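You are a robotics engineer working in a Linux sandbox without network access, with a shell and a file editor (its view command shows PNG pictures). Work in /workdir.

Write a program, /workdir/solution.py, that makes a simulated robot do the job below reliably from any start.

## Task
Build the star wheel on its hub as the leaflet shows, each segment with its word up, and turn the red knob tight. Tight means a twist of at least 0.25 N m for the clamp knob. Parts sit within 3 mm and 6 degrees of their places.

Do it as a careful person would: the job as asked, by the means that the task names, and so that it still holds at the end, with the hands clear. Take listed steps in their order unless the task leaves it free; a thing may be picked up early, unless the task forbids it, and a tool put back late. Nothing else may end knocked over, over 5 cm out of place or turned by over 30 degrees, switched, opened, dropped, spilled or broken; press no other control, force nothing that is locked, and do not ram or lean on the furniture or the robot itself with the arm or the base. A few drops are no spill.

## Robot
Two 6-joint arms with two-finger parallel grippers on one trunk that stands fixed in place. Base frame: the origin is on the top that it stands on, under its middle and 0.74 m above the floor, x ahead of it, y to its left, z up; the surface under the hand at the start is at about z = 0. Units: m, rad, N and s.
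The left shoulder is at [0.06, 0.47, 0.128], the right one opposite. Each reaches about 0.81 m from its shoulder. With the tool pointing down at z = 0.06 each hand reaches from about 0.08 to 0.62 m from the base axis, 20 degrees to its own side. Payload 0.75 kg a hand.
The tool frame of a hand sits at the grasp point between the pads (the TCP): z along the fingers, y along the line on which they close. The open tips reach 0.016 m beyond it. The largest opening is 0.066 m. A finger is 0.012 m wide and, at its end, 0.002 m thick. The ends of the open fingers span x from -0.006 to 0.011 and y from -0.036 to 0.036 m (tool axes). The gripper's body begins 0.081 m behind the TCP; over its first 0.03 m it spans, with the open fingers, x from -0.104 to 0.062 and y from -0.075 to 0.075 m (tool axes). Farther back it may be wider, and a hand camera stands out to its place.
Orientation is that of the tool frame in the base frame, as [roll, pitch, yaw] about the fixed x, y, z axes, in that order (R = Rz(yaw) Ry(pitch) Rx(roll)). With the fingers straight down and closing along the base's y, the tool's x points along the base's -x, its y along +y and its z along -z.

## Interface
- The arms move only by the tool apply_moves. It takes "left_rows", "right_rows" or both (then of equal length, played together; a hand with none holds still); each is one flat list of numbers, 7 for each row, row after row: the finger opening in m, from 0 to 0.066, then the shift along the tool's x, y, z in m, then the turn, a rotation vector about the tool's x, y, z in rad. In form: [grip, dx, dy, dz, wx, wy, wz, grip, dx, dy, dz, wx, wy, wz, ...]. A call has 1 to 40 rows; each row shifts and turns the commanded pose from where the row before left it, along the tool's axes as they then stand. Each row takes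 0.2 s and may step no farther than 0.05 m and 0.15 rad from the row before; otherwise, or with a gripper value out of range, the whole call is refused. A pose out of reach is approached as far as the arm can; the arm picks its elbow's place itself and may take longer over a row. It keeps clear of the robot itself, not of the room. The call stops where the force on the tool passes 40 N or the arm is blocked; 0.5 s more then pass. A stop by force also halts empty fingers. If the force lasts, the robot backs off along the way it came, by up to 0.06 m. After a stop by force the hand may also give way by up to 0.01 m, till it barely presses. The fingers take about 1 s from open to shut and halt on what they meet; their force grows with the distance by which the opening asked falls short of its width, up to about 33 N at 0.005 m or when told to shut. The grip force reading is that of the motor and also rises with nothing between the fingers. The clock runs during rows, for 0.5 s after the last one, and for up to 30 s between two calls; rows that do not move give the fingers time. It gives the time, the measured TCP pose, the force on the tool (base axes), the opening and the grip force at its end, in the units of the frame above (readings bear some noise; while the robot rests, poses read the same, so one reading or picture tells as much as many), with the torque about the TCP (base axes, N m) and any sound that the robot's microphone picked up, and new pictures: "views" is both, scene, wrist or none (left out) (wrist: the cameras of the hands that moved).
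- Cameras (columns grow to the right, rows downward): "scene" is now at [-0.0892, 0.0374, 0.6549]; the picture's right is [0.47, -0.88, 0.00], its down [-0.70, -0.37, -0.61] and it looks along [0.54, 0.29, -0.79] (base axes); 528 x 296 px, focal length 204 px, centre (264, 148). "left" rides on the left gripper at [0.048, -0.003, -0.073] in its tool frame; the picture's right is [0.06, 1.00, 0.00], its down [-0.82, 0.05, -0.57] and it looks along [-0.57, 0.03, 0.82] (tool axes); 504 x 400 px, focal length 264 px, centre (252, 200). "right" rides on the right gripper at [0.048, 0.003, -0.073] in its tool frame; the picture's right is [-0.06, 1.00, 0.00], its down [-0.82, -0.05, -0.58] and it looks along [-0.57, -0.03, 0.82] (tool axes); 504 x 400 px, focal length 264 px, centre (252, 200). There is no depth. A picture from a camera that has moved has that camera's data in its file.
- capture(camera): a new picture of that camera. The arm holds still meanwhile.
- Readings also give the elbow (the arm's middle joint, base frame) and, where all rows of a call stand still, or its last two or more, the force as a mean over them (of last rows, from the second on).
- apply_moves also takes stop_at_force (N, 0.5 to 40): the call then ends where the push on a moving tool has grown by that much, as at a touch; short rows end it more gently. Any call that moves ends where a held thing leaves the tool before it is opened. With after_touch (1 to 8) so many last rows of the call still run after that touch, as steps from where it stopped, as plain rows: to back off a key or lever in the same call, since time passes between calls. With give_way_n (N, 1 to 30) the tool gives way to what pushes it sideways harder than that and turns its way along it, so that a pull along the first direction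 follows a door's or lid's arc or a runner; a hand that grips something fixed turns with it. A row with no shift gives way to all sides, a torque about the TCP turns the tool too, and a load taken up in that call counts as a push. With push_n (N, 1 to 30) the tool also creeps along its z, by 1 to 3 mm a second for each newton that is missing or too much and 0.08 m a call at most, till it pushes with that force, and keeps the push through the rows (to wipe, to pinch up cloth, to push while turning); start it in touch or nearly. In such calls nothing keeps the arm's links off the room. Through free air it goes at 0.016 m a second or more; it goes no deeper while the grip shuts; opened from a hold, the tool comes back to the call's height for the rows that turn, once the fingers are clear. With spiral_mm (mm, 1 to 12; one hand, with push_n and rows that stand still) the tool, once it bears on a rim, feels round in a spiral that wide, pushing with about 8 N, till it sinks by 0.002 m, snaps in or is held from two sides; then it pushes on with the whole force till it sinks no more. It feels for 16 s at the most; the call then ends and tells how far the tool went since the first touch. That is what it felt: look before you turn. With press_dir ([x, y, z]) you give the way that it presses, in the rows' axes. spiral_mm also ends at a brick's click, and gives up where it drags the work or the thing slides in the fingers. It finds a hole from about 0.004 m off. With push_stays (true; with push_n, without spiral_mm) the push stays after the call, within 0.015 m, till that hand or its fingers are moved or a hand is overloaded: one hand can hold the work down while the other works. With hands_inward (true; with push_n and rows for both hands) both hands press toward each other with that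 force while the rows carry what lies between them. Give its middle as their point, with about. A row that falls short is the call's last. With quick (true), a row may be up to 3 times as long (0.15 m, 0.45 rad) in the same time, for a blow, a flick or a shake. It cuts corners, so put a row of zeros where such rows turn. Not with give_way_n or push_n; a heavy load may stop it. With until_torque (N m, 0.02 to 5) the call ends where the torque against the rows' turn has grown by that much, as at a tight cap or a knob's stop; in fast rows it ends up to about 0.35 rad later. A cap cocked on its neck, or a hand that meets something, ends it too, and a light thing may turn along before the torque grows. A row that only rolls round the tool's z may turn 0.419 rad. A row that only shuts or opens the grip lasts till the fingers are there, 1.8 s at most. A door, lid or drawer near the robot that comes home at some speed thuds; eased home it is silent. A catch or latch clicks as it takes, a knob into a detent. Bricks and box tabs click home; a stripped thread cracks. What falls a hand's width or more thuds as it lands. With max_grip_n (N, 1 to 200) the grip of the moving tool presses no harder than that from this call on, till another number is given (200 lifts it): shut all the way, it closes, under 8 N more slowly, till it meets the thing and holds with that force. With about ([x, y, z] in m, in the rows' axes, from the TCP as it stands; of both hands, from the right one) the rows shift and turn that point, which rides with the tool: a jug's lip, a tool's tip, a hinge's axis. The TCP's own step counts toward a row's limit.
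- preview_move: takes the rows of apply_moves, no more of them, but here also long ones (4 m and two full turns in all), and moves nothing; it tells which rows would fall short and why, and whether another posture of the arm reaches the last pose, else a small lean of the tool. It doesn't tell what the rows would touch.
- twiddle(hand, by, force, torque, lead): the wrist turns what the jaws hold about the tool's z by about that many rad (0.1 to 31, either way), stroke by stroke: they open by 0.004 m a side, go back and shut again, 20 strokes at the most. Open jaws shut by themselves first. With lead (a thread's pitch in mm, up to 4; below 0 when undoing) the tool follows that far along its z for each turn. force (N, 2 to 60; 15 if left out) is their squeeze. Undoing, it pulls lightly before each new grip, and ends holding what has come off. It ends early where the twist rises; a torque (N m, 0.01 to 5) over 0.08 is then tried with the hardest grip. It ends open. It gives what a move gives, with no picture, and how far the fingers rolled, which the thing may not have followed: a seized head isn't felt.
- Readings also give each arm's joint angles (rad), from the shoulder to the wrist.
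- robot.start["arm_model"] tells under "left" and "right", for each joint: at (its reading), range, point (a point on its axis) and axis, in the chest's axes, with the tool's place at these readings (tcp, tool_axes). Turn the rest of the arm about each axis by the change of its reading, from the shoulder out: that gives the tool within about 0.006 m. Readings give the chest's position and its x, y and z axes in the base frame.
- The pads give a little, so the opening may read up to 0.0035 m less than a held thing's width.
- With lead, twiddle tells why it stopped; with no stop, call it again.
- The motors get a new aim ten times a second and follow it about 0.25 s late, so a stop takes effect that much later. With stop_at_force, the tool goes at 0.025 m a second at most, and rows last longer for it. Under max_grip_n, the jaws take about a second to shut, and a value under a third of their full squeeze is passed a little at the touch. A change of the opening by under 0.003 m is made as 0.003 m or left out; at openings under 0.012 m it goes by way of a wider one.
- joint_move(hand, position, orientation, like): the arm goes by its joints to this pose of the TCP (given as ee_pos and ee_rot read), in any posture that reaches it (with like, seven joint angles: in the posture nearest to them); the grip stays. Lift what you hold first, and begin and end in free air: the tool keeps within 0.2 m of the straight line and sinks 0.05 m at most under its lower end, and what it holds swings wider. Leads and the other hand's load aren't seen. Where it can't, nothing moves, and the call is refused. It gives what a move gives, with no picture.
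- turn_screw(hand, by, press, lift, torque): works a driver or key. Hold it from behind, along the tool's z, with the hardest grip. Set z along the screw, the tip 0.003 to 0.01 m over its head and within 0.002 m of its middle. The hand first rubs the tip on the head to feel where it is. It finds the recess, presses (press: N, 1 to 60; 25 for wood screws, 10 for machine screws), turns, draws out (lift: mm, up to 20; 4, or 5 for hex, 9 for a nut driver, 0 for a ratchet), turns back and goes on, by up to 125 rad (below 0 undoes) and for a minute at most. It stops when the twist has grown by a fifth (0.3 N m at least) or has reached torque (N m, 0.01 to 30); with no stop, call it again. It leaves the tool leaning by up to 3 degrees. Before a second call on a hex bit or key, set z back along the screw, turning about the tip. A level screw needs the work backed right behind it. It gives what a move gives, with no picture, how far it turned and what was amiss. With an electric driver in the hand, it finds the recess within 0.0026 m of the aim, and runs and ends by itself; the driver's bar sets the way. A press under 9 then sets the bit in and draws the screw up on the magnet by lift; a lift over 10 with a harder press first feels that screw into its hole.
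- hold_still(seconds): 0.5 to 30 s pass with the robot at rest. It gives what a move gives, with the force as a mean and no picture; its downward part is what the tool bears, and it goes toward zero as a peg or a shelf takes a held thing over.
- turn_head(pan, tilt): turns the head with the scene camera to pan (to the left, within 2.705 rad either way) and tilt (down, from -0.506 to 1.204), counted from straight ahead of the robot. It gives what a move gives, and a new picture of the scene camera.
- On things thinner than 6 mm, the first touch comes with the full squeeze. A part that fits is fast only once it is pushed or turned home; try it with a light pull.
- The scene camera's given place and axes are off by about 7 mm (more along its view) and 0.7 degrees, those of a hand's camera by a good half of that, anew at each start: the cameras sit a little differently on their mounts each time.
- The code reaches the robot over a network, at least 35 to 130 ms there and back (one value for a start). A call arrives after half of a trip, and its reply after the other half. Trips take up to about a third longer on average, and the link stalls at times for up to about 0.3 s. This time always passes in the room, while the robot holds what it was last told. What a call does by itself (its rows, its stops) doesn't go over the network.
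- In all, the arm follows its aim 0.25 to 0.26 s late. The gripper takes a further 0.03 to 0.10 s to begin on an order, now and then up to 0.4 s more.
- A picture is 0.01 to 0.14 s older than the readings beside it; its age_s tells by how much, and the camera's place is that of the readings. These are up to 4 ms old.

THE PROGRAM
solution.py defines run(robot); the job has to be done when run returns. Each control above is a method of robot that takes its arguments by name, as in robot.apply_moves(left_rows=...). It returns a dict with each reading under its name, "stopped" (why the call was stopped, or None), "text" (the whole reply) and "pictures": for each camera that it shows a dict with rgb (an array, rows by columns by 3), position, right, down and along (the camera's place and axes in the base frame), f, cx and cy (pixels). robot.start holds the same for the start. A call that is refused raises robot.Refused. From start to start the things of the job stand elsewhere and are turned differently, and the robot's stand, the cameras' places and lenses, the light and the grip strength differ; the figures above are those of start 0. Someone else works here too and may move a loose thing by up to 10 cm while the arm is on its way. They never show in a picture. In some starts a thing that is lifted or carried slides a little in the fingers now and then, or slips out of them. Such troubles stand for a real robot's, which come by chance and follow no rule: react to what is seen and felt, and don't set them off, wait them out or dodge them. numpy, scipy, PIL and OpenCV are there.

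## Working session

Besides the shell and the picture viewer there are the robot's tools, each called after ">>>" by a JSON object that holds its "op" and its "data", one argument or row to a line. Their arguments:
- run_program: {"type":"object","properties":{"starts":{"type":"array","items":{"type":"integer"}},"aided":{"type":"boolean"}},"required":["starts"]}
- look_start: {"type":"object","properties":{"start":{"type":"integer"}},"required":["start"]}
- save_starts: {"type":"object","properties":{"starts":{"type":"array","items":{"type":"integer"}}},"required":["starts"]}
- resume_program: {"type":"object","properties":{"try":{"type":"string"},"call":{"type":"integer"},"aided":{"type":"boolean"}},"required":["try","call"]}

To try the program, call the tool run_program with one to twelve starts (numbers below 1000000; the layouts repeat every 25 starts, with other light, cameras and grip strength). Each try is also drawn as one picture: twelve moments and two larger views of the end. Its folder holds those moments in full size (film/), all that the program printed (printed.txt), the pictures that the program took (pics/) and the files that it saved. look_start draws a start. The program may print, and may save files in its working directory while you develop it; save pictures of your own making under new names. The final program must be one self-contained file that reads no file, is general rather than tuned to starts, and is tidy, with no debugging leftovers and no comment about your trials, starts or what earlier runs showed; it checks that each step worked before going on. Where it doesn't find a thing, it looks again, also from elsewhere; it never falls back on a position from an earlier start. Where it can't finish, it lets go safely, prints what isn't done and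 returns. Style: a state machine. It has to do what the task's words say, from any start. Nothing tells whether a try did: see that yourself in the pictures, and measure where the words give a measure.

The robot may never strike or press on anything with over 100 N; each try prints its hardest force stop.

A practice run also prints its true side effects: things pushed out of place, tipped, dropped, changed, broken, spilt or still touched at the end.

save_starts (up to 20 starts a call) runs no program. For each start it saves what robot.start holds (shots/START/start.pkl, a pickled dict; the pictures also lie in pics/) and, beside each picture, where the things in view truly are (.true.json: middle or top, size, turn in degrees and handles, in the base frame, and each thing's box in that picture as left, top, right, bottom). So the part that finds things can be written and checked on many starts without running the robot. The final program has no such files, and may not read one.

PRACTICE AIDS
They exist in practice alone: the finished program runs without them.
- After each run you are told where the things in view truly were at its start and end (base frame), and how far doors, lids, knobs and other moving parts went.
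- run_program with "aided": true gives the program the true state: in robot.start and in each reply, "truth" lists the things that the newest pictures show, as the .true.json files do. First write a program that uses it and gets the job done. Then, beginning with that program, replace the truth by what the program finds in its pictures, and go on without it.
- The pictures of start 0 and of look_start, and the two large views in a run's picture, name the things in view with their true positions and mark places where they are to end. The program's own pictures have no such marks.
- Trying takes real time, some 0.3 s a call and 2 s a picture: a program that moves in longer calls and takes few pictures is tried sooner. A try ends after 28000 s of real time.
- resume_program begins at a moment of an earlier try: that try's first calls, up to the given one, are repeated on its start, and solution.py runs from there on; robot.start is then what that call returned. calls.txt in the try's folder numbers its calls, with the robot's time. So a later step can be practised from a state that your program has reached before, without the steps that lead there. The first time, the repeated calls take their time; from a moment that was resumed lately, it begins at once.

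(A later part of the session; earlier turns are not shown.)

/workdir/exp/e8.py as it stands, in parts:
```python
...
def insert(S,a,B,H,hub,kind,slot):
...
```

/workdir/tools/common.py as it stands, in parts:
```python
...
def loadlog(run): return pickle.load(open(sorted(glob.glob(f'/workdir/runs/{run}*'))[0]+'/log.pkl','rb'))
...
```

View /workdir/start0/pics/000_scene.png

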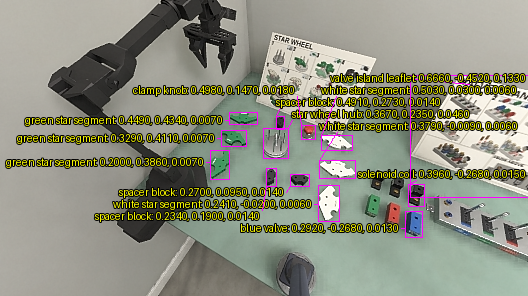

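```bash
cd /workdir && diff <(tail -40 runs/016_start16/solution.py) exp/e9.py | head -80; echo ------; cut -c1-260 runs/016_start16/printed.txt | head -70; echo; cut -c1-200 runs/017_start16/printed.txt | head -40
```

```text
1,10d0
< def truepose(t):
<     k=kind_of(t['name']);y=np.radians(t['yaw']-(0 if k=='knob' else 90));off={'green':.0411,'white':.0411,'spacer':.0306}.get(k,0)
<     return flat(t['centre'][0]-off*np.cos(y),t['centre'][1]-off*np.sin(y),y,t['foot_top_z'][0])
< def extra(r): return [l for l in r['text'].split('\n') if not l.startswith(('clock','left_','right_','chest','head','left joints allow','right joints allow','taken','stops so'))]
< 
< def note(a,tag):
<     r=a.reply;print(f"  {tag} t={r['clock']} knob={(a.tool@LOAD)[:3,3].round(4)} F={r['left_force']} Tq={r['left_ft_torque']} w={r['left_width']} gf={r['left_grip_force']} q5={a.q[5]:.2f}",*extra(r),[(kind_of(t['name']),t['centre'],t['yaw'],t['tilt']) for t in r.get('truth',[]) if kind_of(t['name']) in('knob','hub')])
< LOAD=np.array([[-0.8810024539435191, -0.47304680452306236, -0.007835615867062542, 0.0009785796439118408], [-0.47304648909055236, 0.8810351729704289, -0.00201075808332488, 1.9261787542405005e-05], [0.007854635866754061, 0.0019351277700799011, -0.9999672794526403, 0.03959617618052037], [0.0, 0.0, 0.0, 1.0]]);HUB=np.array([[0.17879577517225761, -0.9838862082479619, 0.0, 0.31833511588598906], [0.9838862082479619, 0.17879577517225761, 0.0, 0.18292173337664752], [0.0, 0.0, 1.0, 0.0], [0.0, 0.0, 0.0, 1.0]])
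< def resume(robot):
<     S=Survey();S.errors=np.array([8.94911464397961e-06, 0.0022854210792752293, -0.0030232089323870854, -0.0589118870313461, 0.022777618762154214, -0.010903671776963095, 0.0, 0.0027737289845771915, 0.003260083771767112, 0.015438960212489482, 0.03124917263819171, 4.463193702107072e-25, -0.0008449322838813094, 0.0020095100651151615, 0.0036962090634950436, 0.0030175191155227244, 0.002464713841476509, 0.0030397477408060578]);a=Arm(robot,S);a.command=np.array([0.8330138990438511, 0.10323723742259297, 1.7268896619933327, 0.0751263518172483, 1.2569530643650986, -0.012473256129164622]);a.bias=np.array([-0.0019501233104455664, -0.007672161199767017, -0.006247231671849263, 0.012751562803824813, -0.004643606140256105, -0.004142663893972748]);return S,a
------
  ready t=506.1 knob=[0.3179 0.1827 0.0688] F=[-0.3, 0.2, 1.6] Tq=[0.03, 0.05, 0.01] w=0.052 gf=0.0 q5=2.09 [('hub', [0.316, 0.175, 0.046], -72.0, 0), ('knob', [0.316, 0.175, 0.103], -78.0, 0)]
  shut t=507.7 knob=[0.3178 0.1826 0.0683] F=[-0.1, 1.2, 3.4] Tq=[-0.05, -0.06, 0.05] w=0.0381 gf=32.8 q5=2.09 [('hub', [0.316, 0.175, 0.046], -72.0, 0), ('knob', [0.316, 0.175, 0.103], -78.0, 0)]
  pushed t=508.7 knob=[0.3177 0.1827 0.0682] F=[0.3, -0.2, 24.7] Tq=[0.24, 0.21, 0.01] w=0.0381 gf=33.1 q5=2.09 [('hub', [0.316, 0.175, 0.046], -72.0, 0), ('knob', [0.316, 0.175, 0.103], -78.0, 0)]
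  turned t=515.3 knob=[0.3182 0.1828 0.0668] F=[-2.2, 1.0, 22.5] Tq=[-0.27, -0.06, 0.12] w=0.0381 gf=33.3 q5=-2.08 [('hub', [0.317, 0.175, 0.046], -72.0, 0), ('knob', [0.317, 0.175, 0.102], 43.0, 0)]
lag 0.016992966685725364
0.08400121177121687 [('hub', [0.317, 0.175, 0.046], -72.0, 0), ('knob', [0.317, 0.175, 0.102], 43.0, 0)]
  ready t=525.7 knob=[0.3181 0.1817 0.067 ] F=[1.1, -0.9, 1.3] Tq=[0.08, 0.04, 0.02] w=0.052 gf=0.1 q5=2.11 [('hub', [0.317, 0.175, 0.046], -72.0, 0), ('knob', [0.317, 0.175, 0.102], 43.0, 0)]
  shut t=526.9 knob=[0.3178 0.1817 0.0666] F=[1.0, -1.4, 2.5] Tq=[-0.06, -0.33, 0.06] w=0.0378 gf=32.8 q5=2.11 [('hub', [0.317, 0.175, 0.046], -72.0, 0), ('knob', [0.317, 0.175, 0.102], 43.0, 0)]
  pushed t=527.9 knob=[0.3178 0.1817 0.0661] F=[-1.1, 1.5, 23.9] Tq=[0.03, -0.15, 0.0] w=0.0378 gf=33.5 q5=2.11 [('hub', [0.317, 0.175, 0.046], -72.0, 0), ('knob', [0.317, 0.175, 0.102], 43.0, 0)]
  turned t=534.6 knob=[0.3198 0.1827 0.0653] F=[-2.9, 3.2, 24.8] Tq=[-0.75, -0.63, 0.04] w=0.0378 gf=32.9 q5=-2.07 [('hub', [0.317, 0.175, 0.046], -72.0, 0), ('knob', [0.317, 0.175, 0.101], 163.0, 0)]
lag 0.014483889316729393
0.08300376833102834 [('hub', [0.317, 0.175, 0.046], -72.0, 0), ('knob', [0.317, 0.174, 0.101], 163.0, 0)]
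  ready t=544.9 knob=[0.3176 0.1824 0.0658] F=[-0.5, 1.1, 0.7] Tq=[-0.04, -0.03, 0.06] w=0.0518 gf=0.0 q5=2.12 [('hub', [0.317, 0.174, 0.046], -72.0, 0), ('knob', [0.317, 0.174, 0.101], 164.0, 0)]
  shut t=546.1 knob=[0.3179 0.1828 0.0657] F=[-0.5, 0.0, 2.9] Tq=[-0.07, -0.17, 0.02] w=0.0379 gf=32.8 q5=2.12 [('hub', [0.316, 0.175, 0.046], -71.0, 0), ('knob', [0.316, 0.175, 0.101], 164.0, 0)]
  pushed t=547.1 knob=[0.3179 0.1827 0.0653] F=[-0.8, -0.1, 24.9] Tq=[0.02, 0.19, -0.14] w=0.0379 gf=33.3 q5=2.12 [('hub', [0.316, 0.175, 0.046], -71.0, 0), ('knob', [0.316, 0.175, 0.101], 164.0, 0)]
  turned t=553.8 knob=[0.3177 0.1822 0.0641] F=[-1.8, 0.5, 23.3] Tq=[-0.32, -0.06, 0.08] w=0.0378 gf=32.9 q5=-2.06 [('hub', [0.316, 0.175, 0.046], -72.0, 0), ('knob', [0.316, 0.175, 0.1], -75.0, 0)]
lag 0.01827678720443915
0.08200542502184295 [('hub', [0.316, 0.175, 0.046], -72.0, 0), ('knob', [0.316, 0.175, 0.1], -75.0, 0)]
  ready t=564.1 knob=[0.3181 0.1823 0.0644] F=[0.2, 1.4, 1.9] Tq=[0.04, 0.06, 0.01] w=0.0517 gf=0.1 q5=2.13 [('hub', [0.316, 0.175, 0.046], -72.0, 0), ('knob', [0.316, 0.175, 0.1], -75.0, 0)]
  shut t=565.3 knob=[0.317  0.1801 0.0647] F=[-0.6, 0.0, 3.3] Tq=[0.07, 0.2, -0.01] w=0.0373 gf=33.0 q5=2.13 [('hub', [0.316, 0.175, 0.046], -71.0, 0), ('knob', [0.316, 0.175, 0.1], -69.0, 0)]
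  pushed t=566.3 knob=[0.3169 0.1799 0.0643] F=[1.1, -0.4, 27.6] Tq=[0.25, 0.73, -0.08] w=0.0373 gf=32.9 q5=2.13 [('hub', [0.316, 0.175, 0.046], -71.0, 0), ('knob', [0.316, 0.175, 0.1], -69.0, 0)]
  turned t=572.9 knob=[0.3207 0.1829 0.063 ] F=[-0.7, 1.5, 25.5] Tq=[0.35, 0.22, 0.02] w=0.0373 gf=32.9 q5=-2.05 [('hub', [0.316, 0.175, 0.046], -72.0, 0), ('knob', [0.316, 0.175, 0.099], 52.0, 0)]
lag 0.017846522004005827
0.08100802679151624 [('hub', [0.316, 0.175, 0.046], -72.0, 0), ('knob', [0.316, 0.175, 0.099], 52.0, 0)]
  ready t=582.9 knob=[0.3189 0.1819 0.0645] F=[1.1, 0.6, 1.5] Tq=[-0.02, 0.02, 0.04] w=0.0522 gf=0.0 q5=2.14 [('hub', [0.316, 0.175, 0.046], -72.0, 0), ('knob', [0.316, 0.175, 0.099], 52.0, 0)]
  shut t=583.9 knob=[0.3181 0.1818 0.064 ] F=[-1.1, 1.5, 3.8] Tq=[-0.03, 0.03, -0.06] w=0.0374 gf=33.3 q5=2.14 [('hub', [0.317, 0.175, 0.046], -72.0, 0), ('knob', [0.317, 0.175, 0.099], 52.0, 0)]
  pushed t=585.0 knob=[0.3182 0.1819 0.0635] F=[-1.8, 2.3, 31.9] Tq=[0.11, 0.15, -0.04] w=0.0374 gf=33.2 q5=2.14 [('hub', [0.317, 0.175, 0.046], -72.0, 0), ('knob', [0.317, 0.175, 0.099], 52.0, 0)]
  turned t=591.6 knob=[0.3191 0.1823 0.0621] F=[-4.4, 5.1, 29.0] Tq=[-0.86, -0.52, -0.02] w=0.0371 gf=33.2 q5=-2.04 [('hub', [0.317, 0.174, 0.046], -72.0, 0), ('knob', [0.317, 0.174, 0.098], 174.0, 0)]
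lag 0.015432872533878594
0.08000993677312894 [('hub', [0.317, 0.174, 0.046], -72.0, 0), ('knob', [0.317, 0.174, 0.098], 174.0, 0)]
  ready t=603.7 knob=[0.3182 0.1824 0.0626] F=[-2.2, 2.8, -0.1] Tq=[0.0, -0.06, -0.02] w=0.0522 gf=0.0 q5=2.14 [('hub', [0.317, 0.174, 0.046], -72.0, 0), ('knob', [0.317, 0.174, 0.098], 176.0, 0)]
  shut t=604.7 knob=[0.3183 0.1815 0.0629] F=[-1.5, 1.5, -0.6] Tq=[-0.05, -0.12, 0.01] w=0.0366 gf=32.7 q5=2.14 [('hub', [0.317, 0.174, 0.046], -72.0, 0), ('knob', [0.317, 0.174, 0.098], 176.0, 0)]
  pushed t=605.7 knob=[0.3183 0.1813 0.0624] F=[-1.8, 0.4, 27.6] Tq=[0.0, 0.2, -0.03] w=0.0366 gf=33.2 q5=2.14 [('hub', [0.317, 0.174, 0.046], -72.0, 0), ('knob', [0.317, 0.174, 0.098], 176.0, 0)]
  turned t=612.3 knob=[0.319  0.1816 0.0611] F=[-2.0, 0.3, 29.4] Tq=[-0.2, 0.12, 0.06] w=0.0366 gf=33.5 q5=-2.03 [('hub', [0.317, 0.174, 0.046], -72.0, 0), ('knob', [0.317, 0.174, 0.097], -63.0, 0)]
lag 0.01818207241961467
0.07901328831534275 [('hub', [0.317, 0.174, 0.046], -72.0, 0), ('knob', [0.317, 0.174, 0.097], -63.0, 0)]
  ready t=621.1 knob=[0.3183 0.1821 0.0637] F=[0.9, -1.5, -1.0] Tq=[-0.07, 0.0, -0.02] w=0.0517 gf=0.0 q5=2.15 [('hub', [0.317, 0.174, 0.046], -72.0, 0), ('knob', [0.317, 0.174, 0.097], -60.0, 0)]
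  shut t=622.5 knob=[0.3183 0.1834 0.0639] F=[-0.7, -0.1, -0.1] Tq=[-0.04, -0.11, -0.08] w=0.0373 gf=32.9 q5=2.16 [('hub', [0.316, 0.174, 0.046], -72.0, 0), ('knob', [0.316, 0.174, 0.097], -60.0, 0)]
  pushed t=623.5 knob=[0.3182 0.1832 0.0634] F=[0.1, -0.3, 28.3] Tq=[0.02, 0.2, -0.01] w=0.0373 gf=32.9 q5=2.16 [('hub', [0.316, 0.174, 0.046], -72.0, 0), ('knob', [0.316, 0.174, 0.097], -60.0, 0)]
  turned t=630.2 knob=[0.3167 0.1816 0.0617] F=[-1.6, -0.3, 28.2] Tq=[-0.07, -0.15, 0.03] w=0.0371 gf=33.2 q5=-2.03 [('hub', [0.316, 0.174, 0.046], -72.0, 0), ('knob', [0.316, 0.174, 0.096], 59.0, 0)]
lag 0.008546151365548038
0.0780135770051808 [('hub', [0.316, 0.174, 0.046], -72.0, 0), ('knob', [0.316, 0.174, 0.096], 59.0, 0)]
  ready t=639.7 knob=[0.3181 0.1822 0.061 ] F=[-0.2, -0.4, 2.1] Tq=[0.04, 0.01, -0.03] w=0.052 gf=0.0 q5=2.15 [('hub', [0.316, 0.174, 0.046], -72.0, 0), ('knob', [0.316, 0.174, 0.096], 59.0, 0)]
  shut t=640.9 knob=[0.3181 0.1817 0.0605] F=[-1.0, 1.1, 7.3] Tq=[-0.14, -0.3, 0.0] w=0.0366 gf=33.0 q5=2.15 [('hub', [0.317, 0.174, 0.046], -72.0, 0), ('knob', [0.317, 0.174, 0.096], 59.0, 0)]
  pushed t=641.9 knob=[0.318  0.1818 0.0602] F=[-1.6, 0.5, 33.1] Tq=[0.16, 0.45, -0.03] w=0.0366 gf=33.4 q5=2.15 [('hub', [0.317, 0.174, 0.046], -72.0, 0), ('knob', [0.317, 0.174, 0.096], 59.0, 0)]
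  turned t=648.6 knob=[0.318  0.1815 0.0591] F=[-4.8, 3.7, 24.8] Tq=[-0.75, -0.54, 0.07] w=0.0366 gf=33.3 q5=-2.03 [('hub', [0.317, 0.174, 0.046], -72.0, 0), ('knob', [0.317, 0.174, 0.095], 179.0, 0)]
lag 0.014090602911131178
0.07701553410240397 [('hub', [0.317, 0.174, 0.046], -72.0, 0), ('knob', [0.317, 0.174, 0.095], 179.0, 0)]
  ready t=658.1 knob=[0.3177 0.1818 0.0613] F=[0.6, 0.6, 1.1] Tq=[0.06, 0.01, 0.02] w=0.0515 gf=0.0 q5=2.16 [('hub', [0.317, 0.174, 0.046], -72.0, 0), ('knob', [0.317, 0.174, 0.095], -179.0, 0)]
  shut t=659.9 knob=[0.3177 0.182  0.0602] F=[-0.7, 0.7, 2.3] Tq=[-0.29, -0.41, 0.09] w=0.037 gf=32.9 q5=2.16 [('hub', [0.316, 0.174, 0.046], -72.0, 0), ('knob', [0.316, 0.174, 0.095], -179.0, 0)]
  pushed t=660.9 knob=[0.3178 0.1819 0.0598] F=[-1.2, 2.1, 30.7] Tq=[0.15, 0.25, 0.01] w=0.037 gf=32.9 q5=2.16 [('hub', [0.316, 0.174, 0.046], -72.0, 0), ('knob', [0.316, 0.174, 0.095], -179.0, 0)]
  turned t=667.5 knob=[0.3175 0.1812 0.0583] F=[-3.0, 0.8, 27.1] Tq=[-0.22, -0.05, 0.09] w=0.0368 gf=32.0 q5=-2.02 [('hub', [0.316, 0.174, 0.046], -72.0, 0), ('knob', [0.316, 0.174, 0.094], -59.0, 0)]
lag 0.01667817026811047
0.07601827371690718 [('hub', [0.316, 0.174, 0.046], -72.0, 0), ('knob', [0.316, 0.174, 0.094], -59.0, 0)]
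  ready t=677.8 knob=[0.3186 0.1823 0.059 ] F=[-0.1, -1.2, 0.7] Tq=[0.0, -0.04, 0.05] w=0.0517 gf=0.0 q5=2.16 [('hub', [0.316, 0.174, 0.046], -72.0, 0), ('knob', [0.316, 0.174, 0.094], -57.0, 0)]
  shut t=678.8 knob=[0.318  0.1829 0.0589] F=[-0.8, 0.0, 5.1] Tq=[0.01, -0.06, 0.02] w=0.0371 gf=32.5 q5=2.16 [('hub', [0.316, 0.174, 0.046], -72.0, 0), ('knob', [0.316, 0.174, 0.094], -57.0, 0)]
  pushed t=679.8 knob=[0.3179 0.1827 0.0589] F=[-1.3, 0.3, 29.3] Tq=[0.11, 0.3, -0.01] w=0.0371 gf=32.7 q5=2.16 [('hub', [0.316, 0.174, 0.046], -72.0, 0), ('knob', [0.316, 0.174, 0.094], -57.0, 0)]
  turned t=681.8 knob=[0.3187 0.1824 0.0588] F=[-0.5, 0.6, 1.2] Tq=[0.01, -0.04, -0.28] w=0.037 gf=32.6 q5=1.48 stopped in row 6 (left hand): the torque grew by the amount asked; the commanded pose is now the measured one [('hub', [0.316, 0.174, 0.046], -71.0,
lag 0.0
0.076 [('hub', [0.316, 0.174, 0.046], -71.0, 0), ('knob', [0.316, 0.174, 0.094], -97.0, 0)]

0.100 0.093 lag 0.007 [0.0, -0.02, 0.06] [-1.4, 0.7, 26.6] 0.0371 [('hub', [0.316, 0.174, 0.046], -72.0, 0), ('knob', [0.316, 0.174, 0.094], -63.0, 0)] []
0.200 0.192 lag 0.008 [0.04, -0.04, 0.05] [-0.5, 1.1, 26.4] 0.0371 [('hub', [0.316, 0.174, 0.046], -72.0, 0), ('knob', [0.316, 0.174, 0.094], -69.0, 0)] []
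0.300 0.289 lag 0.011 [0.04, 0.0, 0.04] [-0.7, 1.3, 25.9] 0.037 [('hub', [0.316, 0.174, 0.046], -72.0, 0), ('knob', [0.316, 0.174, 0.094], -74.0, 0)] []
0.400 0.397 lag 0.003 [0.16, 0.11, 0.13] [-0.1, 0.6, 29.6] 0.037 [('hub', [0.316, 0.174, 0.046], -72.0, 0), ('knob', [0.316, 0.174, 0.094], -80.0, 0)] []
0.440 0.431 lag 0.009 [-0.09, -0.04, 0.15] [-1.6, 0.5, 25.8] 0.037 [('hub', [0.316, 0.174, 0.046], -72.0, 0), ('knob', [0.316, 0.174, 0.094], -82.0, 0)] []
0.480 0.471 lag 0.009 [-0.06, -0.08, 0.21] [-1.3, 0.2, 25.5] 0.037 [('hub', [0.316, 0.174, 0.046], -72.0, 0), ('knob', [0.316, 0.174, 0.094], -85.0, 0)] []
0.520 0.507 lag 0.013 [-0.07, -0.06, 0.23] [-0.6, -0.1, 24.4] 0.037 [('hub', [0.316, 0.174, 0.046], -72.0, 0), ('knob', [0.316, 0.174, 0.094], -87.0, 0)] []
0.560 0.546 lag 0.014 [-0.08, -0.08, 0.28] [-1.6, 1.1, 24.7] 0.037 [('hub', [0.316, 0.174, 0.046], -72.0, 0), ('knob', [0.316, 0.174, 0.094], -89.0, 0)] []
0.600 0.584 lag 0.016 [0.11, 0.01, 0.34] [-0.7, 0.6, 24.0] 0.037 [('hub', [0.316, 0.174, 0.046], -72.0, 0), ('knob', [0.316, 0.174, 0.094], -91.0, 0)] []
0.640 0.623 lag 0.017 [0.02, -0.07, 0.4] [-0.4, -1.2, 26.3] 0.037 [('hub', [0.316, 0.174, 0.046], -72.0, 0), ('knob', [0.316, 0.174, 0.094], -93.0, 0)] []
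0.680 0.658 lag 0.022 [-0.09, -0.09, 0.44] [-0.6, -0.4, 25.6] 0.037 [('hub', [0.316, 0.174, 0.046], -72.0, 0), ('knob', [0.316, 0.174, 0.094], -95.0, 0)] []
0.720 0.696 lag 0.024 [-0.21, -0.23, 0.49] [-1.3, 1.0, 25.2] 0.037 [('hub', [0.316, 0.174, 0.046], -73.0, 0), ('knob', [0.316, 0.174, 0.094], -97.0, 0)] []
0.760 0.736 lag 0.024 [-0.16, -0.2, 0.56] [-0.4, -0.1, 25.2] 0.037 [('hub', [0.316, 0.174, 0.046], -73.0, 0), ('knob', [0.316, 0.174, 0.094], -100.0, 0)] []
0.800 0.773 lag 0.027 [-0.33, -0.03, 0.61] [-1.3, -0.7, 26.0] 0.037 [('hub', [0.316, 0.174, 0.046], -74.0, 0), ('knob', [0.316, 0.174, 0.094], -102.0, 0)] []
0.840 0.822 lag 0.018 [-0.25, -0.2, 0.54] [-0.1, -0.9, 26.2] 0.037 [('hub', [0.317, 0.175, 0.046], -76.0, 0), ('knob', [0.317, 0.175, 0.094], -104.0, 0)] []
0.880 0.857 lag 0.023 [-0.42, -0.22, 0.53] [-1.4, 1.9, 24.3] 0.037 [('hub', [0.318, 0.175, 0.046], -77.0, 0), ('knob', [0.318, 0.175, 0.094], -106.0, 0)] []
0.920 0.888 lag 0.032 [-0.36, 0.05, 0.61] [0.7, -0.8, 25.4] 0.037 [('hub', [0.318, 0.175, 0.046], -79.0, 0), ('knob', [0.318, 0.175, 0.094], -108.0, 0)] []
0.960 0.940 lag 0.020 [-0.29, -0.16, 0.54] [-0.1, 1.4, 24.8] 0.037 [('hub', [0.318, 0.176, 0.046], -82.0, 0), ('knob', [0.318, 0.176, 0.094], -111.0, 0)] []
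1.000 0.979 lag 0.021 [-0.35, -0.17, 0.52] [-1.0, 0.8, 23.5] 0.037 [('hub', [0.319, 0.176, 0.046], -84.0, 0), ('knob', [0.319, 0.176, 0.094], -113.0, 0)] []
1.040 1.016 lag 0.024 [-0.29, -0.09, 0.6] [-0.9, 0.4, 25.8] 0.037 [('hub', [0.319, 0.176, 0.046], -85.0, 0), ('knob', [0.319, 0.176, 0.094], -115.0, 0)] []
1.080 1.058 lag 0.022 [-0.17, -0.12, 0.59] [-0.8, 0.6, 26.5] 0.037 [('hub', [0.319, 0.176, 0.046], -88.0, 0), ('knob', [0.319, 0.176, 0.094], -117.0, 0)] []
1.120 1.094 lag 0.026 [-0.19, -0.07, 0.61] [0.0, 0.7, 25.4] 0.037 [('hub', [0.319, 0.176, 0.046], -90.0, 0), ('knob', [0.319, 0.176, 0.094], -119.0, 0)] []
1.160 1.140 lag 0.020 [-0.22, -0.12, 0.57] [0.1, -0.1, 25.0] 0.037 [('hub', [0.319, 0.176, 0.046], -92.0, 0), ('knob', [0.319, 0.176, 0.094], -122.0, 0)] []
1.200 1.165 lag 0.035 [-0.27, 0.27, 0.58] [1.5, -0.4, 25.9] 0.037 [('hub', [0.319, 0.176, 0.046], -93.0, 0), ('knob', [0.319, 0.176, 0.094], -123.0, 0)] []
1.240 1.219 lag 0.021 [-0.09, 0.02, 0.61] [1.2, -1.6, 25.3] 0.037 [('hub', [0.319, 0.176, 0.046], -96.0, 0), ('knob', [0.319, 0.176, 0.094], -126.0, 0)] []
1.280 1.255 lag 0.025 [-0.06, 0.02, 0.6] [1.2, -1.2, 26.8] 0.037 [('hub', [0.319, 0.176, 0.046], -98.0, 0), ('knob', [0.319, 0.176, 0.094], -129.0, 0)] []
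1.240 1.254 lag -0.014 [-0.52, 0.13, -0.23] [2.1, 0.5, 23.3] 0.037 [('hub', [0.319, 0.176, 0.046], -98.0, 0), ('knob', [0.319, 0.176, 0.094], -129.0, 0)] []
1.200 1.222 lag -0.022 [-1.0, 0.5, -0.36] [1.9, 2.0, 27.4] 0.037 [('hub', [0.318, 0.176, 0.046], -97.0, 0), ('knob', [0.318, 0.176, 0.094], -127.0, 0)] []
1.160 1.178 lag -0.018 [-1.01, 0.57, -0.41] [2.0, 1.2, 27.1] 0.037 [('hub', [0.317, 0.175, 0.046], -95.0, 0), ('knob', [0.317, 0.175, 0.094], -125.0, 0)] []
1.120 1.134 lag -0.014 [-0.78, -0.26, -0.34] [-1.4, 2.0, 23.7] 0.037 [('hub', [0.315, 0.175, 0.046], -92.0, 0), ('knob', [0.315, 0.174, 0.094], -122.0, 0)] []
1.080 1.101 lag -0.021 [-0.73, -0.19, -0.3] [-2.7, 2.6, 26.1] 0.037 [('hub', [0.314, 0.174, 0.046], -91.0, 0), ('knob', [0.314, 0.174, 0.094], -121.0, 0)] []
1.040 1.052 lag -0.012 [-0.75, 0.05, -0.38] [-1.6, 1.0, 28.5] 0.037 [('hub', [0.313, 0.173, 0.046], -88.0, 0), ('knob', [0.313, 0.173, 0.094], -118.0, 0)] []
1.000 1.016 lag -0.016 [-0.74, -0.01, -0.43] [-3.7, 1.6, 27.3] 0.037 [('hub', [0.312, 0.172, 0.046], -87.0, 0), ('knob', [0.312, 0.172, 0.094], -116.0, 0)] []
0.960 0.987 lag -0.027 [-0.5, 0.0, -0.62] [-2.1, 1.2, 26.3] 0.037 [('hub', [0.312, 0.172, 0.046], -85.0, 0), ('knob', [0.312, 0.172, 0.094], -115.0, 0)] []
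```

```bash
cd /workdir && python3 - <<'E'
import sys;sys.path.insert(0,'tools')
from common import *
L=loadlog('011_start16')
print(L[5][0],L[5][1]);r=L[5][2];print({k:v for k,v in r.items() if k not in('pictures','truth','text')});print(r['text'])
for n,kw,r in L:
    if n=='capture': print(r.keys());print(r['text']);print(r['truth'][0]);break
print(L[0][2].keys())
E
cat shots/0/pics/000_scene.true.json | head -60; cat tools/lay2.py
```

```text
apply_moves {'left_rows': [0.066, 0.01664326723034404, 0.00246963787348331, -0.0029806256301506684, -0.008250840922540827, -0.005840360300731422, 0.14121682966626145, 0.066, 0.016550256616289394, 0.0008510736288339649, -0.003015162934453419, -0.008542961575130906, -0.005325833073664263, 0.14114353034113017, 0.066, 0.016301065749276478, -0.0007242115944748051, -0.0030453170440399996, -0.008816098126805953, -0.004807914430383684, 0.1410660872681552, 0.066, 0.015903506279360213, -0.0022414381477939907, -0.003071059465239334, -0.009072145972403321, -0.004285056956168025, 0.14098447798440847, 0.066, 0.01536673988895998, -0.0036869713343610673, -0.0030923666641920755, -0.009312475842598656, -0.0037553369313930987, 0.14089868141045278, 0.066, 0.01470112541950186, -0.00504843723840806, -0.003109220123234155, -0.00953788146125031, -0.0032165468526966275, 0.14080867786285706, 0.066, 0.013918057211277757, -0.006314819211549777, -0.003121606391370088, -0.009748540819004713, -0.0026662942218179295, 0.1407144490662199, 0.066, 0.013029797016001488, -0.007476534535394264, -0.0031295171287562262, -0.009943991743963177, -0.0021021047629538703, 0.14061597816469482, 0.066, 0.012049301834294868, -0.008525491058987644, -0.003132949145109837, -0.010123122213929312, -0.0015215281615910535, 0.1405132497330092, 0.066, 0.010990049990745154, -0.00945512388110209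, -0.0031319044319725875, -0.010284175612297369, -0.0009222443793510285, 0.1404062497869813, 0.066, 0.00986586768915515, -0.010260412406801422, -0.003126390188762568, -0.010424770884703711, -0.0003021685907563206, 0.14029496579352005, 0.066, 0.008690758192361231, -0.010937878351905295, -0.0031164188425587686, -0.01054193730964548, 0.0003404471908596725, 0.14017938668011112, 0.066, 0.007478735647146018, -0.011485565494953554, -0.0031020080615678514, -0.010632163357001486, 0.0010069176802639899, 0.14005950284378182, 0.066, 0.006243665428206355, -0.01190300218147089, -0.003083180762231588, -0.01069145887724168, 0.0016980348825289743, 0.13993530615953897, 0.066, 0.004999112708977495, -0.012191147767681432, -0.003059965109938792, -0.010715429644434612, 0.002413987345967716, 0.13980678998828486, 0.066, 0.0037582007846482905, -0.012352324348556543, -0.0030323945133208935, -0.010699363071181134, 0.003154289668345425, 0.13967394918419296, 0.066, 0.00253348047737649, -0.012390135247040357, -0.003000507612108211, -0.010638323726270662, 0.0039177236620666165, 0.13953678010155457, 0.066, 0.0013368117489614417, -0.012309371846666084, -0.0029643482585405417, -0.010527257118906154, 0.004702292405560475, 0.1393952806010857, 0.066, 0.00017925843553992515, -0.012115910428225796, -0.002923965492327124, -0.010361100069206333, 0.005505188210574588, 0.13924945005569012, 0.066, -0.000929003194351602, -0.01181660072284002, -0.0028794135091682743, -0.010134895865452735, 0.006322775321414994, 0.13909928935568155, 0.066, -0.0019787615694898397, -0.011419147919155742, -0.0028307516228431584, -0.009843912315974751, 0.0071505879354085275, 0.1389448009134565, 0.066, -0.002961832353195304, -0.01093198986247157, -0.0027780442209004025, -0.009483760739007764, 0.007983343897304401, 0.1387859886676201, 0.066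, -0.0038711063096336096, -0.01036417115957744, -0.002721360713967891, -0.009050513898267314, 0.008814974177409991, 0.13862285808655914, 0.066, -0.004700582613101911, -0.009725215856623101, -0.002660775478732322, -0.008540820885986245, 0.009638667997373037, 0.1384554161714612, 0.066, -0.008396137753663546, 0.004005305704790567, 0.03553798295907078, 0.00436082481285562, 0.006746122443718585, -0.008633301860321171, 0.066, -0.00700884458711587, -3.815128107938215e-05, 0.03515990025535796, 0.005600598226505797, 0.004226124516835693, -0.0074196321659617025, 0.066, -0.005465756072215777, -0.0038960983474886565, 0.03432750993011791, 0.00712513734702105, 0.0016043579217825542, -0.006603239735694466]}
{'stopped': None, 'clock': 12.6, 'left_ee_pos': [0.2185, 0.2237, 0.0635], 'left_ee_rot': [-3.138, -0.214, 0.951], 'left_force': [-0.8, -0.2, 1.2], 'left_ft_torque': [-0.01, 0.05, -0.01], 'left_width': 0.0659, 'left_grip_force': 0.0, 'left_joint angles': [1.126, 0.014, 0.0, 2.154, -0.211, 1.093, -0.956], 'left_elbow': [0.0882, 0.4119, 0.4271], 'right_ee_pos': [0.3943, -0.4702, 0.202], 'right_ee_rot': [3.14, -0.021, -3.14], 'right_force': [0.4, 0.5, 0.6], 'right_ft_torque': [-0.03, 0.0, -0.02], 'right_width': 0.0659, 'right_grip_force': 0.1, 'right_joint angles': [-0.002, -0.065, 0.0, 1.735, 0.002, 1.492, -0.003], 'right_elbow': [0.1001, -0.4697, 0.4309], "left joints allow a turn about the tool's z of": [2.094, -4.014], 'chest position': [-0.0, 0.0001, 0.1279], 'chest axes': [[1.0, 0.0, 0.0], [0.0, 1.0, 0.0], [0.0, 0.0, 1.0]], 'head pan, tilt': [0.541, 0.956]}
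clock: 12.6
left_ee_pos: [0.2185, 0.2237, 0.0635]
left_ee_rot: [-3.138, -0.214, 0.951]
left_force: [-0.8, -0.2, 1.2]
left_ft_torque: [-0.01, 0.05, -0.01]
left_width: 0.0659
left_grip_force: 0.0
left_joint angles: [1.126, 0.014, 0.0, 2.154, -0.211, 1.093, -0.956]
left_elbow: [0.0882, 0.4119, 0.4271]
right_ee_pos: [0.3943, -0.4702, 0.202]
right_ee_rot: [3.14, -0.021, -3.14]
right_force: [0.4, 0.5, 0.6]
right_ft_torque: [-0.03, 0.0, -0.02]
right_width: 0.0659
right_grip_force: 0.1
right_joint angles: [-0.002, -0.065, 0.0, 1.735, 0.002, 1.492, -0.003]
right_elbow: [0.1001, -0.4697, 0.4309]
left joints allow a turn about the tool's z of: [2.094, -4.014]
chest position: [-0.0, 0.0001, 0.1279]
chest axes: [[1.0, 0.0, 0.0], [0.0, 1.0, 0.0], [0.0, 0.0, 1.0]]
head pan, tilt: [0.541, 0.956]
dict_keys(['stopped', 'text', 'taken', 'truth', 'pictures'])
taken
{'name': 'star wheel hub', 'centre': [0.315, 0.173, 0.046], 'size': [0.1, 0.1, 0.092], 'yaw': -72.0, 'tilt': 0, 'foot_top_z': [0.0, 0.092]}
dict_keys(['stopped', 'text', 'clock', 'left_ee_pos', 'left_ee_rot', 'left_force', 'left_ft_torque', 'left_width', 'left_grip_force', 'left_joint angles', 'left_elbow', 'right_ee_pos', 'right_ee_rot', 'right_force', 'right_ft_torque', 'right_width', 'right_grip_force', 'right_joint angles', 'right_elbow', 'chest position', 'chest axes', 'head pan, tilt', 'truth', 'pictures', 'arm_model'])
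{"time_s": 0.0, "things": [{"name": "star wheel hub", "centre": [0.367, 0.235, 0.046], "size": [0.1, 0.1, 0.092], "yaw": -53.0, "tilt": 0, "foot_top_z": [0.0, 0.092], "box": [263, 128, 288, 158]}, {"name": "green star segment", "centre": [0.2, 0.386, 0.007], "size": [0.127, 0.066, 0.014], "yaw": -172.0, "tilt": 0, "foot_top_z": [0.0, 0.014], "box": [210, 150, 229, 179]}, {"name": "spacer block", "centre": [0.27, 0.095, 0.014], "size": [0.062, 0.031, 0.028], "yaw": 113.0, "tilt": 0, "foot_top_z": [0.0, 0.028], "box": [290, 174, 309, 186]}, {"name": "white star segment", "centre": [0.241, -0.02, 0.006], "size": [0.127, 0.066, 0.012], "yaw": 11.0, "tilt": 0, "foot_top_z": [0.0, 0.012], "box": [318, 185, 339, 221]}, {"name": "green star segment", "centre": [0.329, 0.411, 0.007], "size": [0.127, 0.066, 0.014], "yaw": -95.0, "tilt": 0, "foot_top_z": [0.0, 0.014], "box": [221, 130, 246, 146]}, {"name": "spacer block", "centre": [0.491, 0.273, 0.014], "size": [0.062, 0.031, 0.028], "yaw": 17.0, "tilt": 0, "foot_top_z": [0.0, 0.028], "box": [276, 116, 284, 129]}, {"name": "white star segment", "centre": [0.379, -0.009, 0.006], "size": [0.127, 0.066, 0.012], "yaw": 100.0, "tilt": 0, "foot_top_z": [0.0, 0.012], "box": [319, 160, 355, 178]}, {"name": "green star segment", "centre": [0.449, 0.434, 0.007], "size": [0.127, 0.066, 0.014], "yaw": 112.0, "tilt": 0, "foot_top_z": [0.0, 0.014], "box": [229, 112, 257, 124]}, {"name": "spacer block", "centre": [0.234, 0.19, 0.014], "size": [0.062, 0.031, 0.028], "yaw": -166.0, "tilt": 0, "foot_top_z": [0.0, 0.028], "box": [266, 168, 276, 186]}, {"name": "white star segment", "centre": [0.503, 0.03, 0.006], "size": [0.127, 0.066, 0.012], "yaw": -89.0, "tilt": 0, "foot_top_z": [0.0, 0.012], "box": [321, 135, 352, 150]}, {"name": "clamp knob", "centre":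 [0.498, 0.147, 0.018], "size": [0.058, 0.058, 0.036], "yaw": 88.0, "tilt": 0, "foot_top_z": [0.0, 0.036], "box": [301, 125, 315, 139]}, {"name": "solenoid coil", "centre": [0.396, -0.268, 0.015], "size": [0.028, 0.061, 0.03], "yaw": -90.0, "tilt": 0, "foot_top_z": [0.0, 0.03], "box": [408, 184, 424, 206]}, {"name": "valve island leaflet", "centre": [0.666, -0.452, 0.133], "size": [0.42, 0.193, 0.265], "yaw": -90.0, "tilt": 0, "foot_top_z": [0.0, 0.265], "box": [410, 75, 528, 197]}, {"name": "blue valve", "centre": [0.292, -0.268, 0.013], "size": [0.028, 0.064, 0.026], "yaw": -90.0, "tilt": 0, "foot_top_z": [0.0, 0.026], "box": [405, 211, 422, 237]}, {"name": "fittings block", "centre": [0.432, -0.698, 0.01], "size": [0.13, 0.1, 0.019], "yaw": -90.0, "tilt": 0, "foot_top_z": [0.0, 0.019]}, {"name": "pressure gauge", "centre": [0.46, -0.733, 0.039], "size": [0.04, 0.02, 0.062], "yaw": -90.0, "tilt": 0, "foot_top_z": [0.008, 0.07]}]}import pickle, json, numpy as np, cv2
tiles=[]
for i in range(25):
    s=pickle.load(open(f'shots/{i}/start.pkl','rb'))
    t=json.load(open(f'shots/{i}/pics/000_scene.true.json'))['things']
    im=np.full((330,330,3),255,np.uint8)
    P=lambda x,y:(int((0.62-y)*420),int((0.7-x)*420))
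    cv2.circle(im,P(.06,.47),int(.09*420),(0,0,0),1)
    cv2.circle(im,P(.06,.47),int(.55*420),(200,200,200),1)
    cv2.circle(im,P(.06,-.47),int(.55*420),(200,200,200),1)
    cv2.circle(im,P(0,0),8,(0,0,0),1)
    n=0;o=[]
    for x in t:
        c=x['centre'];a=np.radians(x['yaw']);sx,sy=x['size'][:2]
        col={'green':(0,160,0),'white':(200,120,120),'space':(0,0,0),'clamp':(0,0,255),'star ':(255,0,0)}.get(x['name'][:5],(0,200,200))
        pts=[P(c[0]+np.cos(a)*u*sx/2-np.sin(a)*v*sy/2,c[1]+np.sin(a)*u*sx/2+np.cos(a)*v*sy/2) for u,v in[(1,1),(-1,1),(-1,-1),(1,-1)]]
        if 'hub' in x['name'] or 'knob' in x['name']: cv2.circle(im,P(*c[:2]),int(sx/2*420),col,2)
        else: cv2.polylines(im,[np.array(pts)],True,col,2)
        cv2.line(im,P(*c[:2]),P(c[0]+.03*np.cos(a),c[1]+.03*np.sin(a)),col,1)
        if col!=(0,200,200): o.append((x['name'][:5],round(np.hypot(c[0]-.06,c[1]-.47),2),x['tilt']))
    print(i,len(o),[(a,float(b)) for a,b,c in o], set(c for a,b,c in o))
    cv2.putText(im,str(i),(5,20),0,.6,(0,0,0),2);cv2.rectangle(im,(0,0),(329,329),(0,0,0))
    tiles.append(im)
cv2.imwrite('view/lay.png',np.vstack([np.hstack(tiles[r*5:r*5+5]) for r in range(5)]))
```

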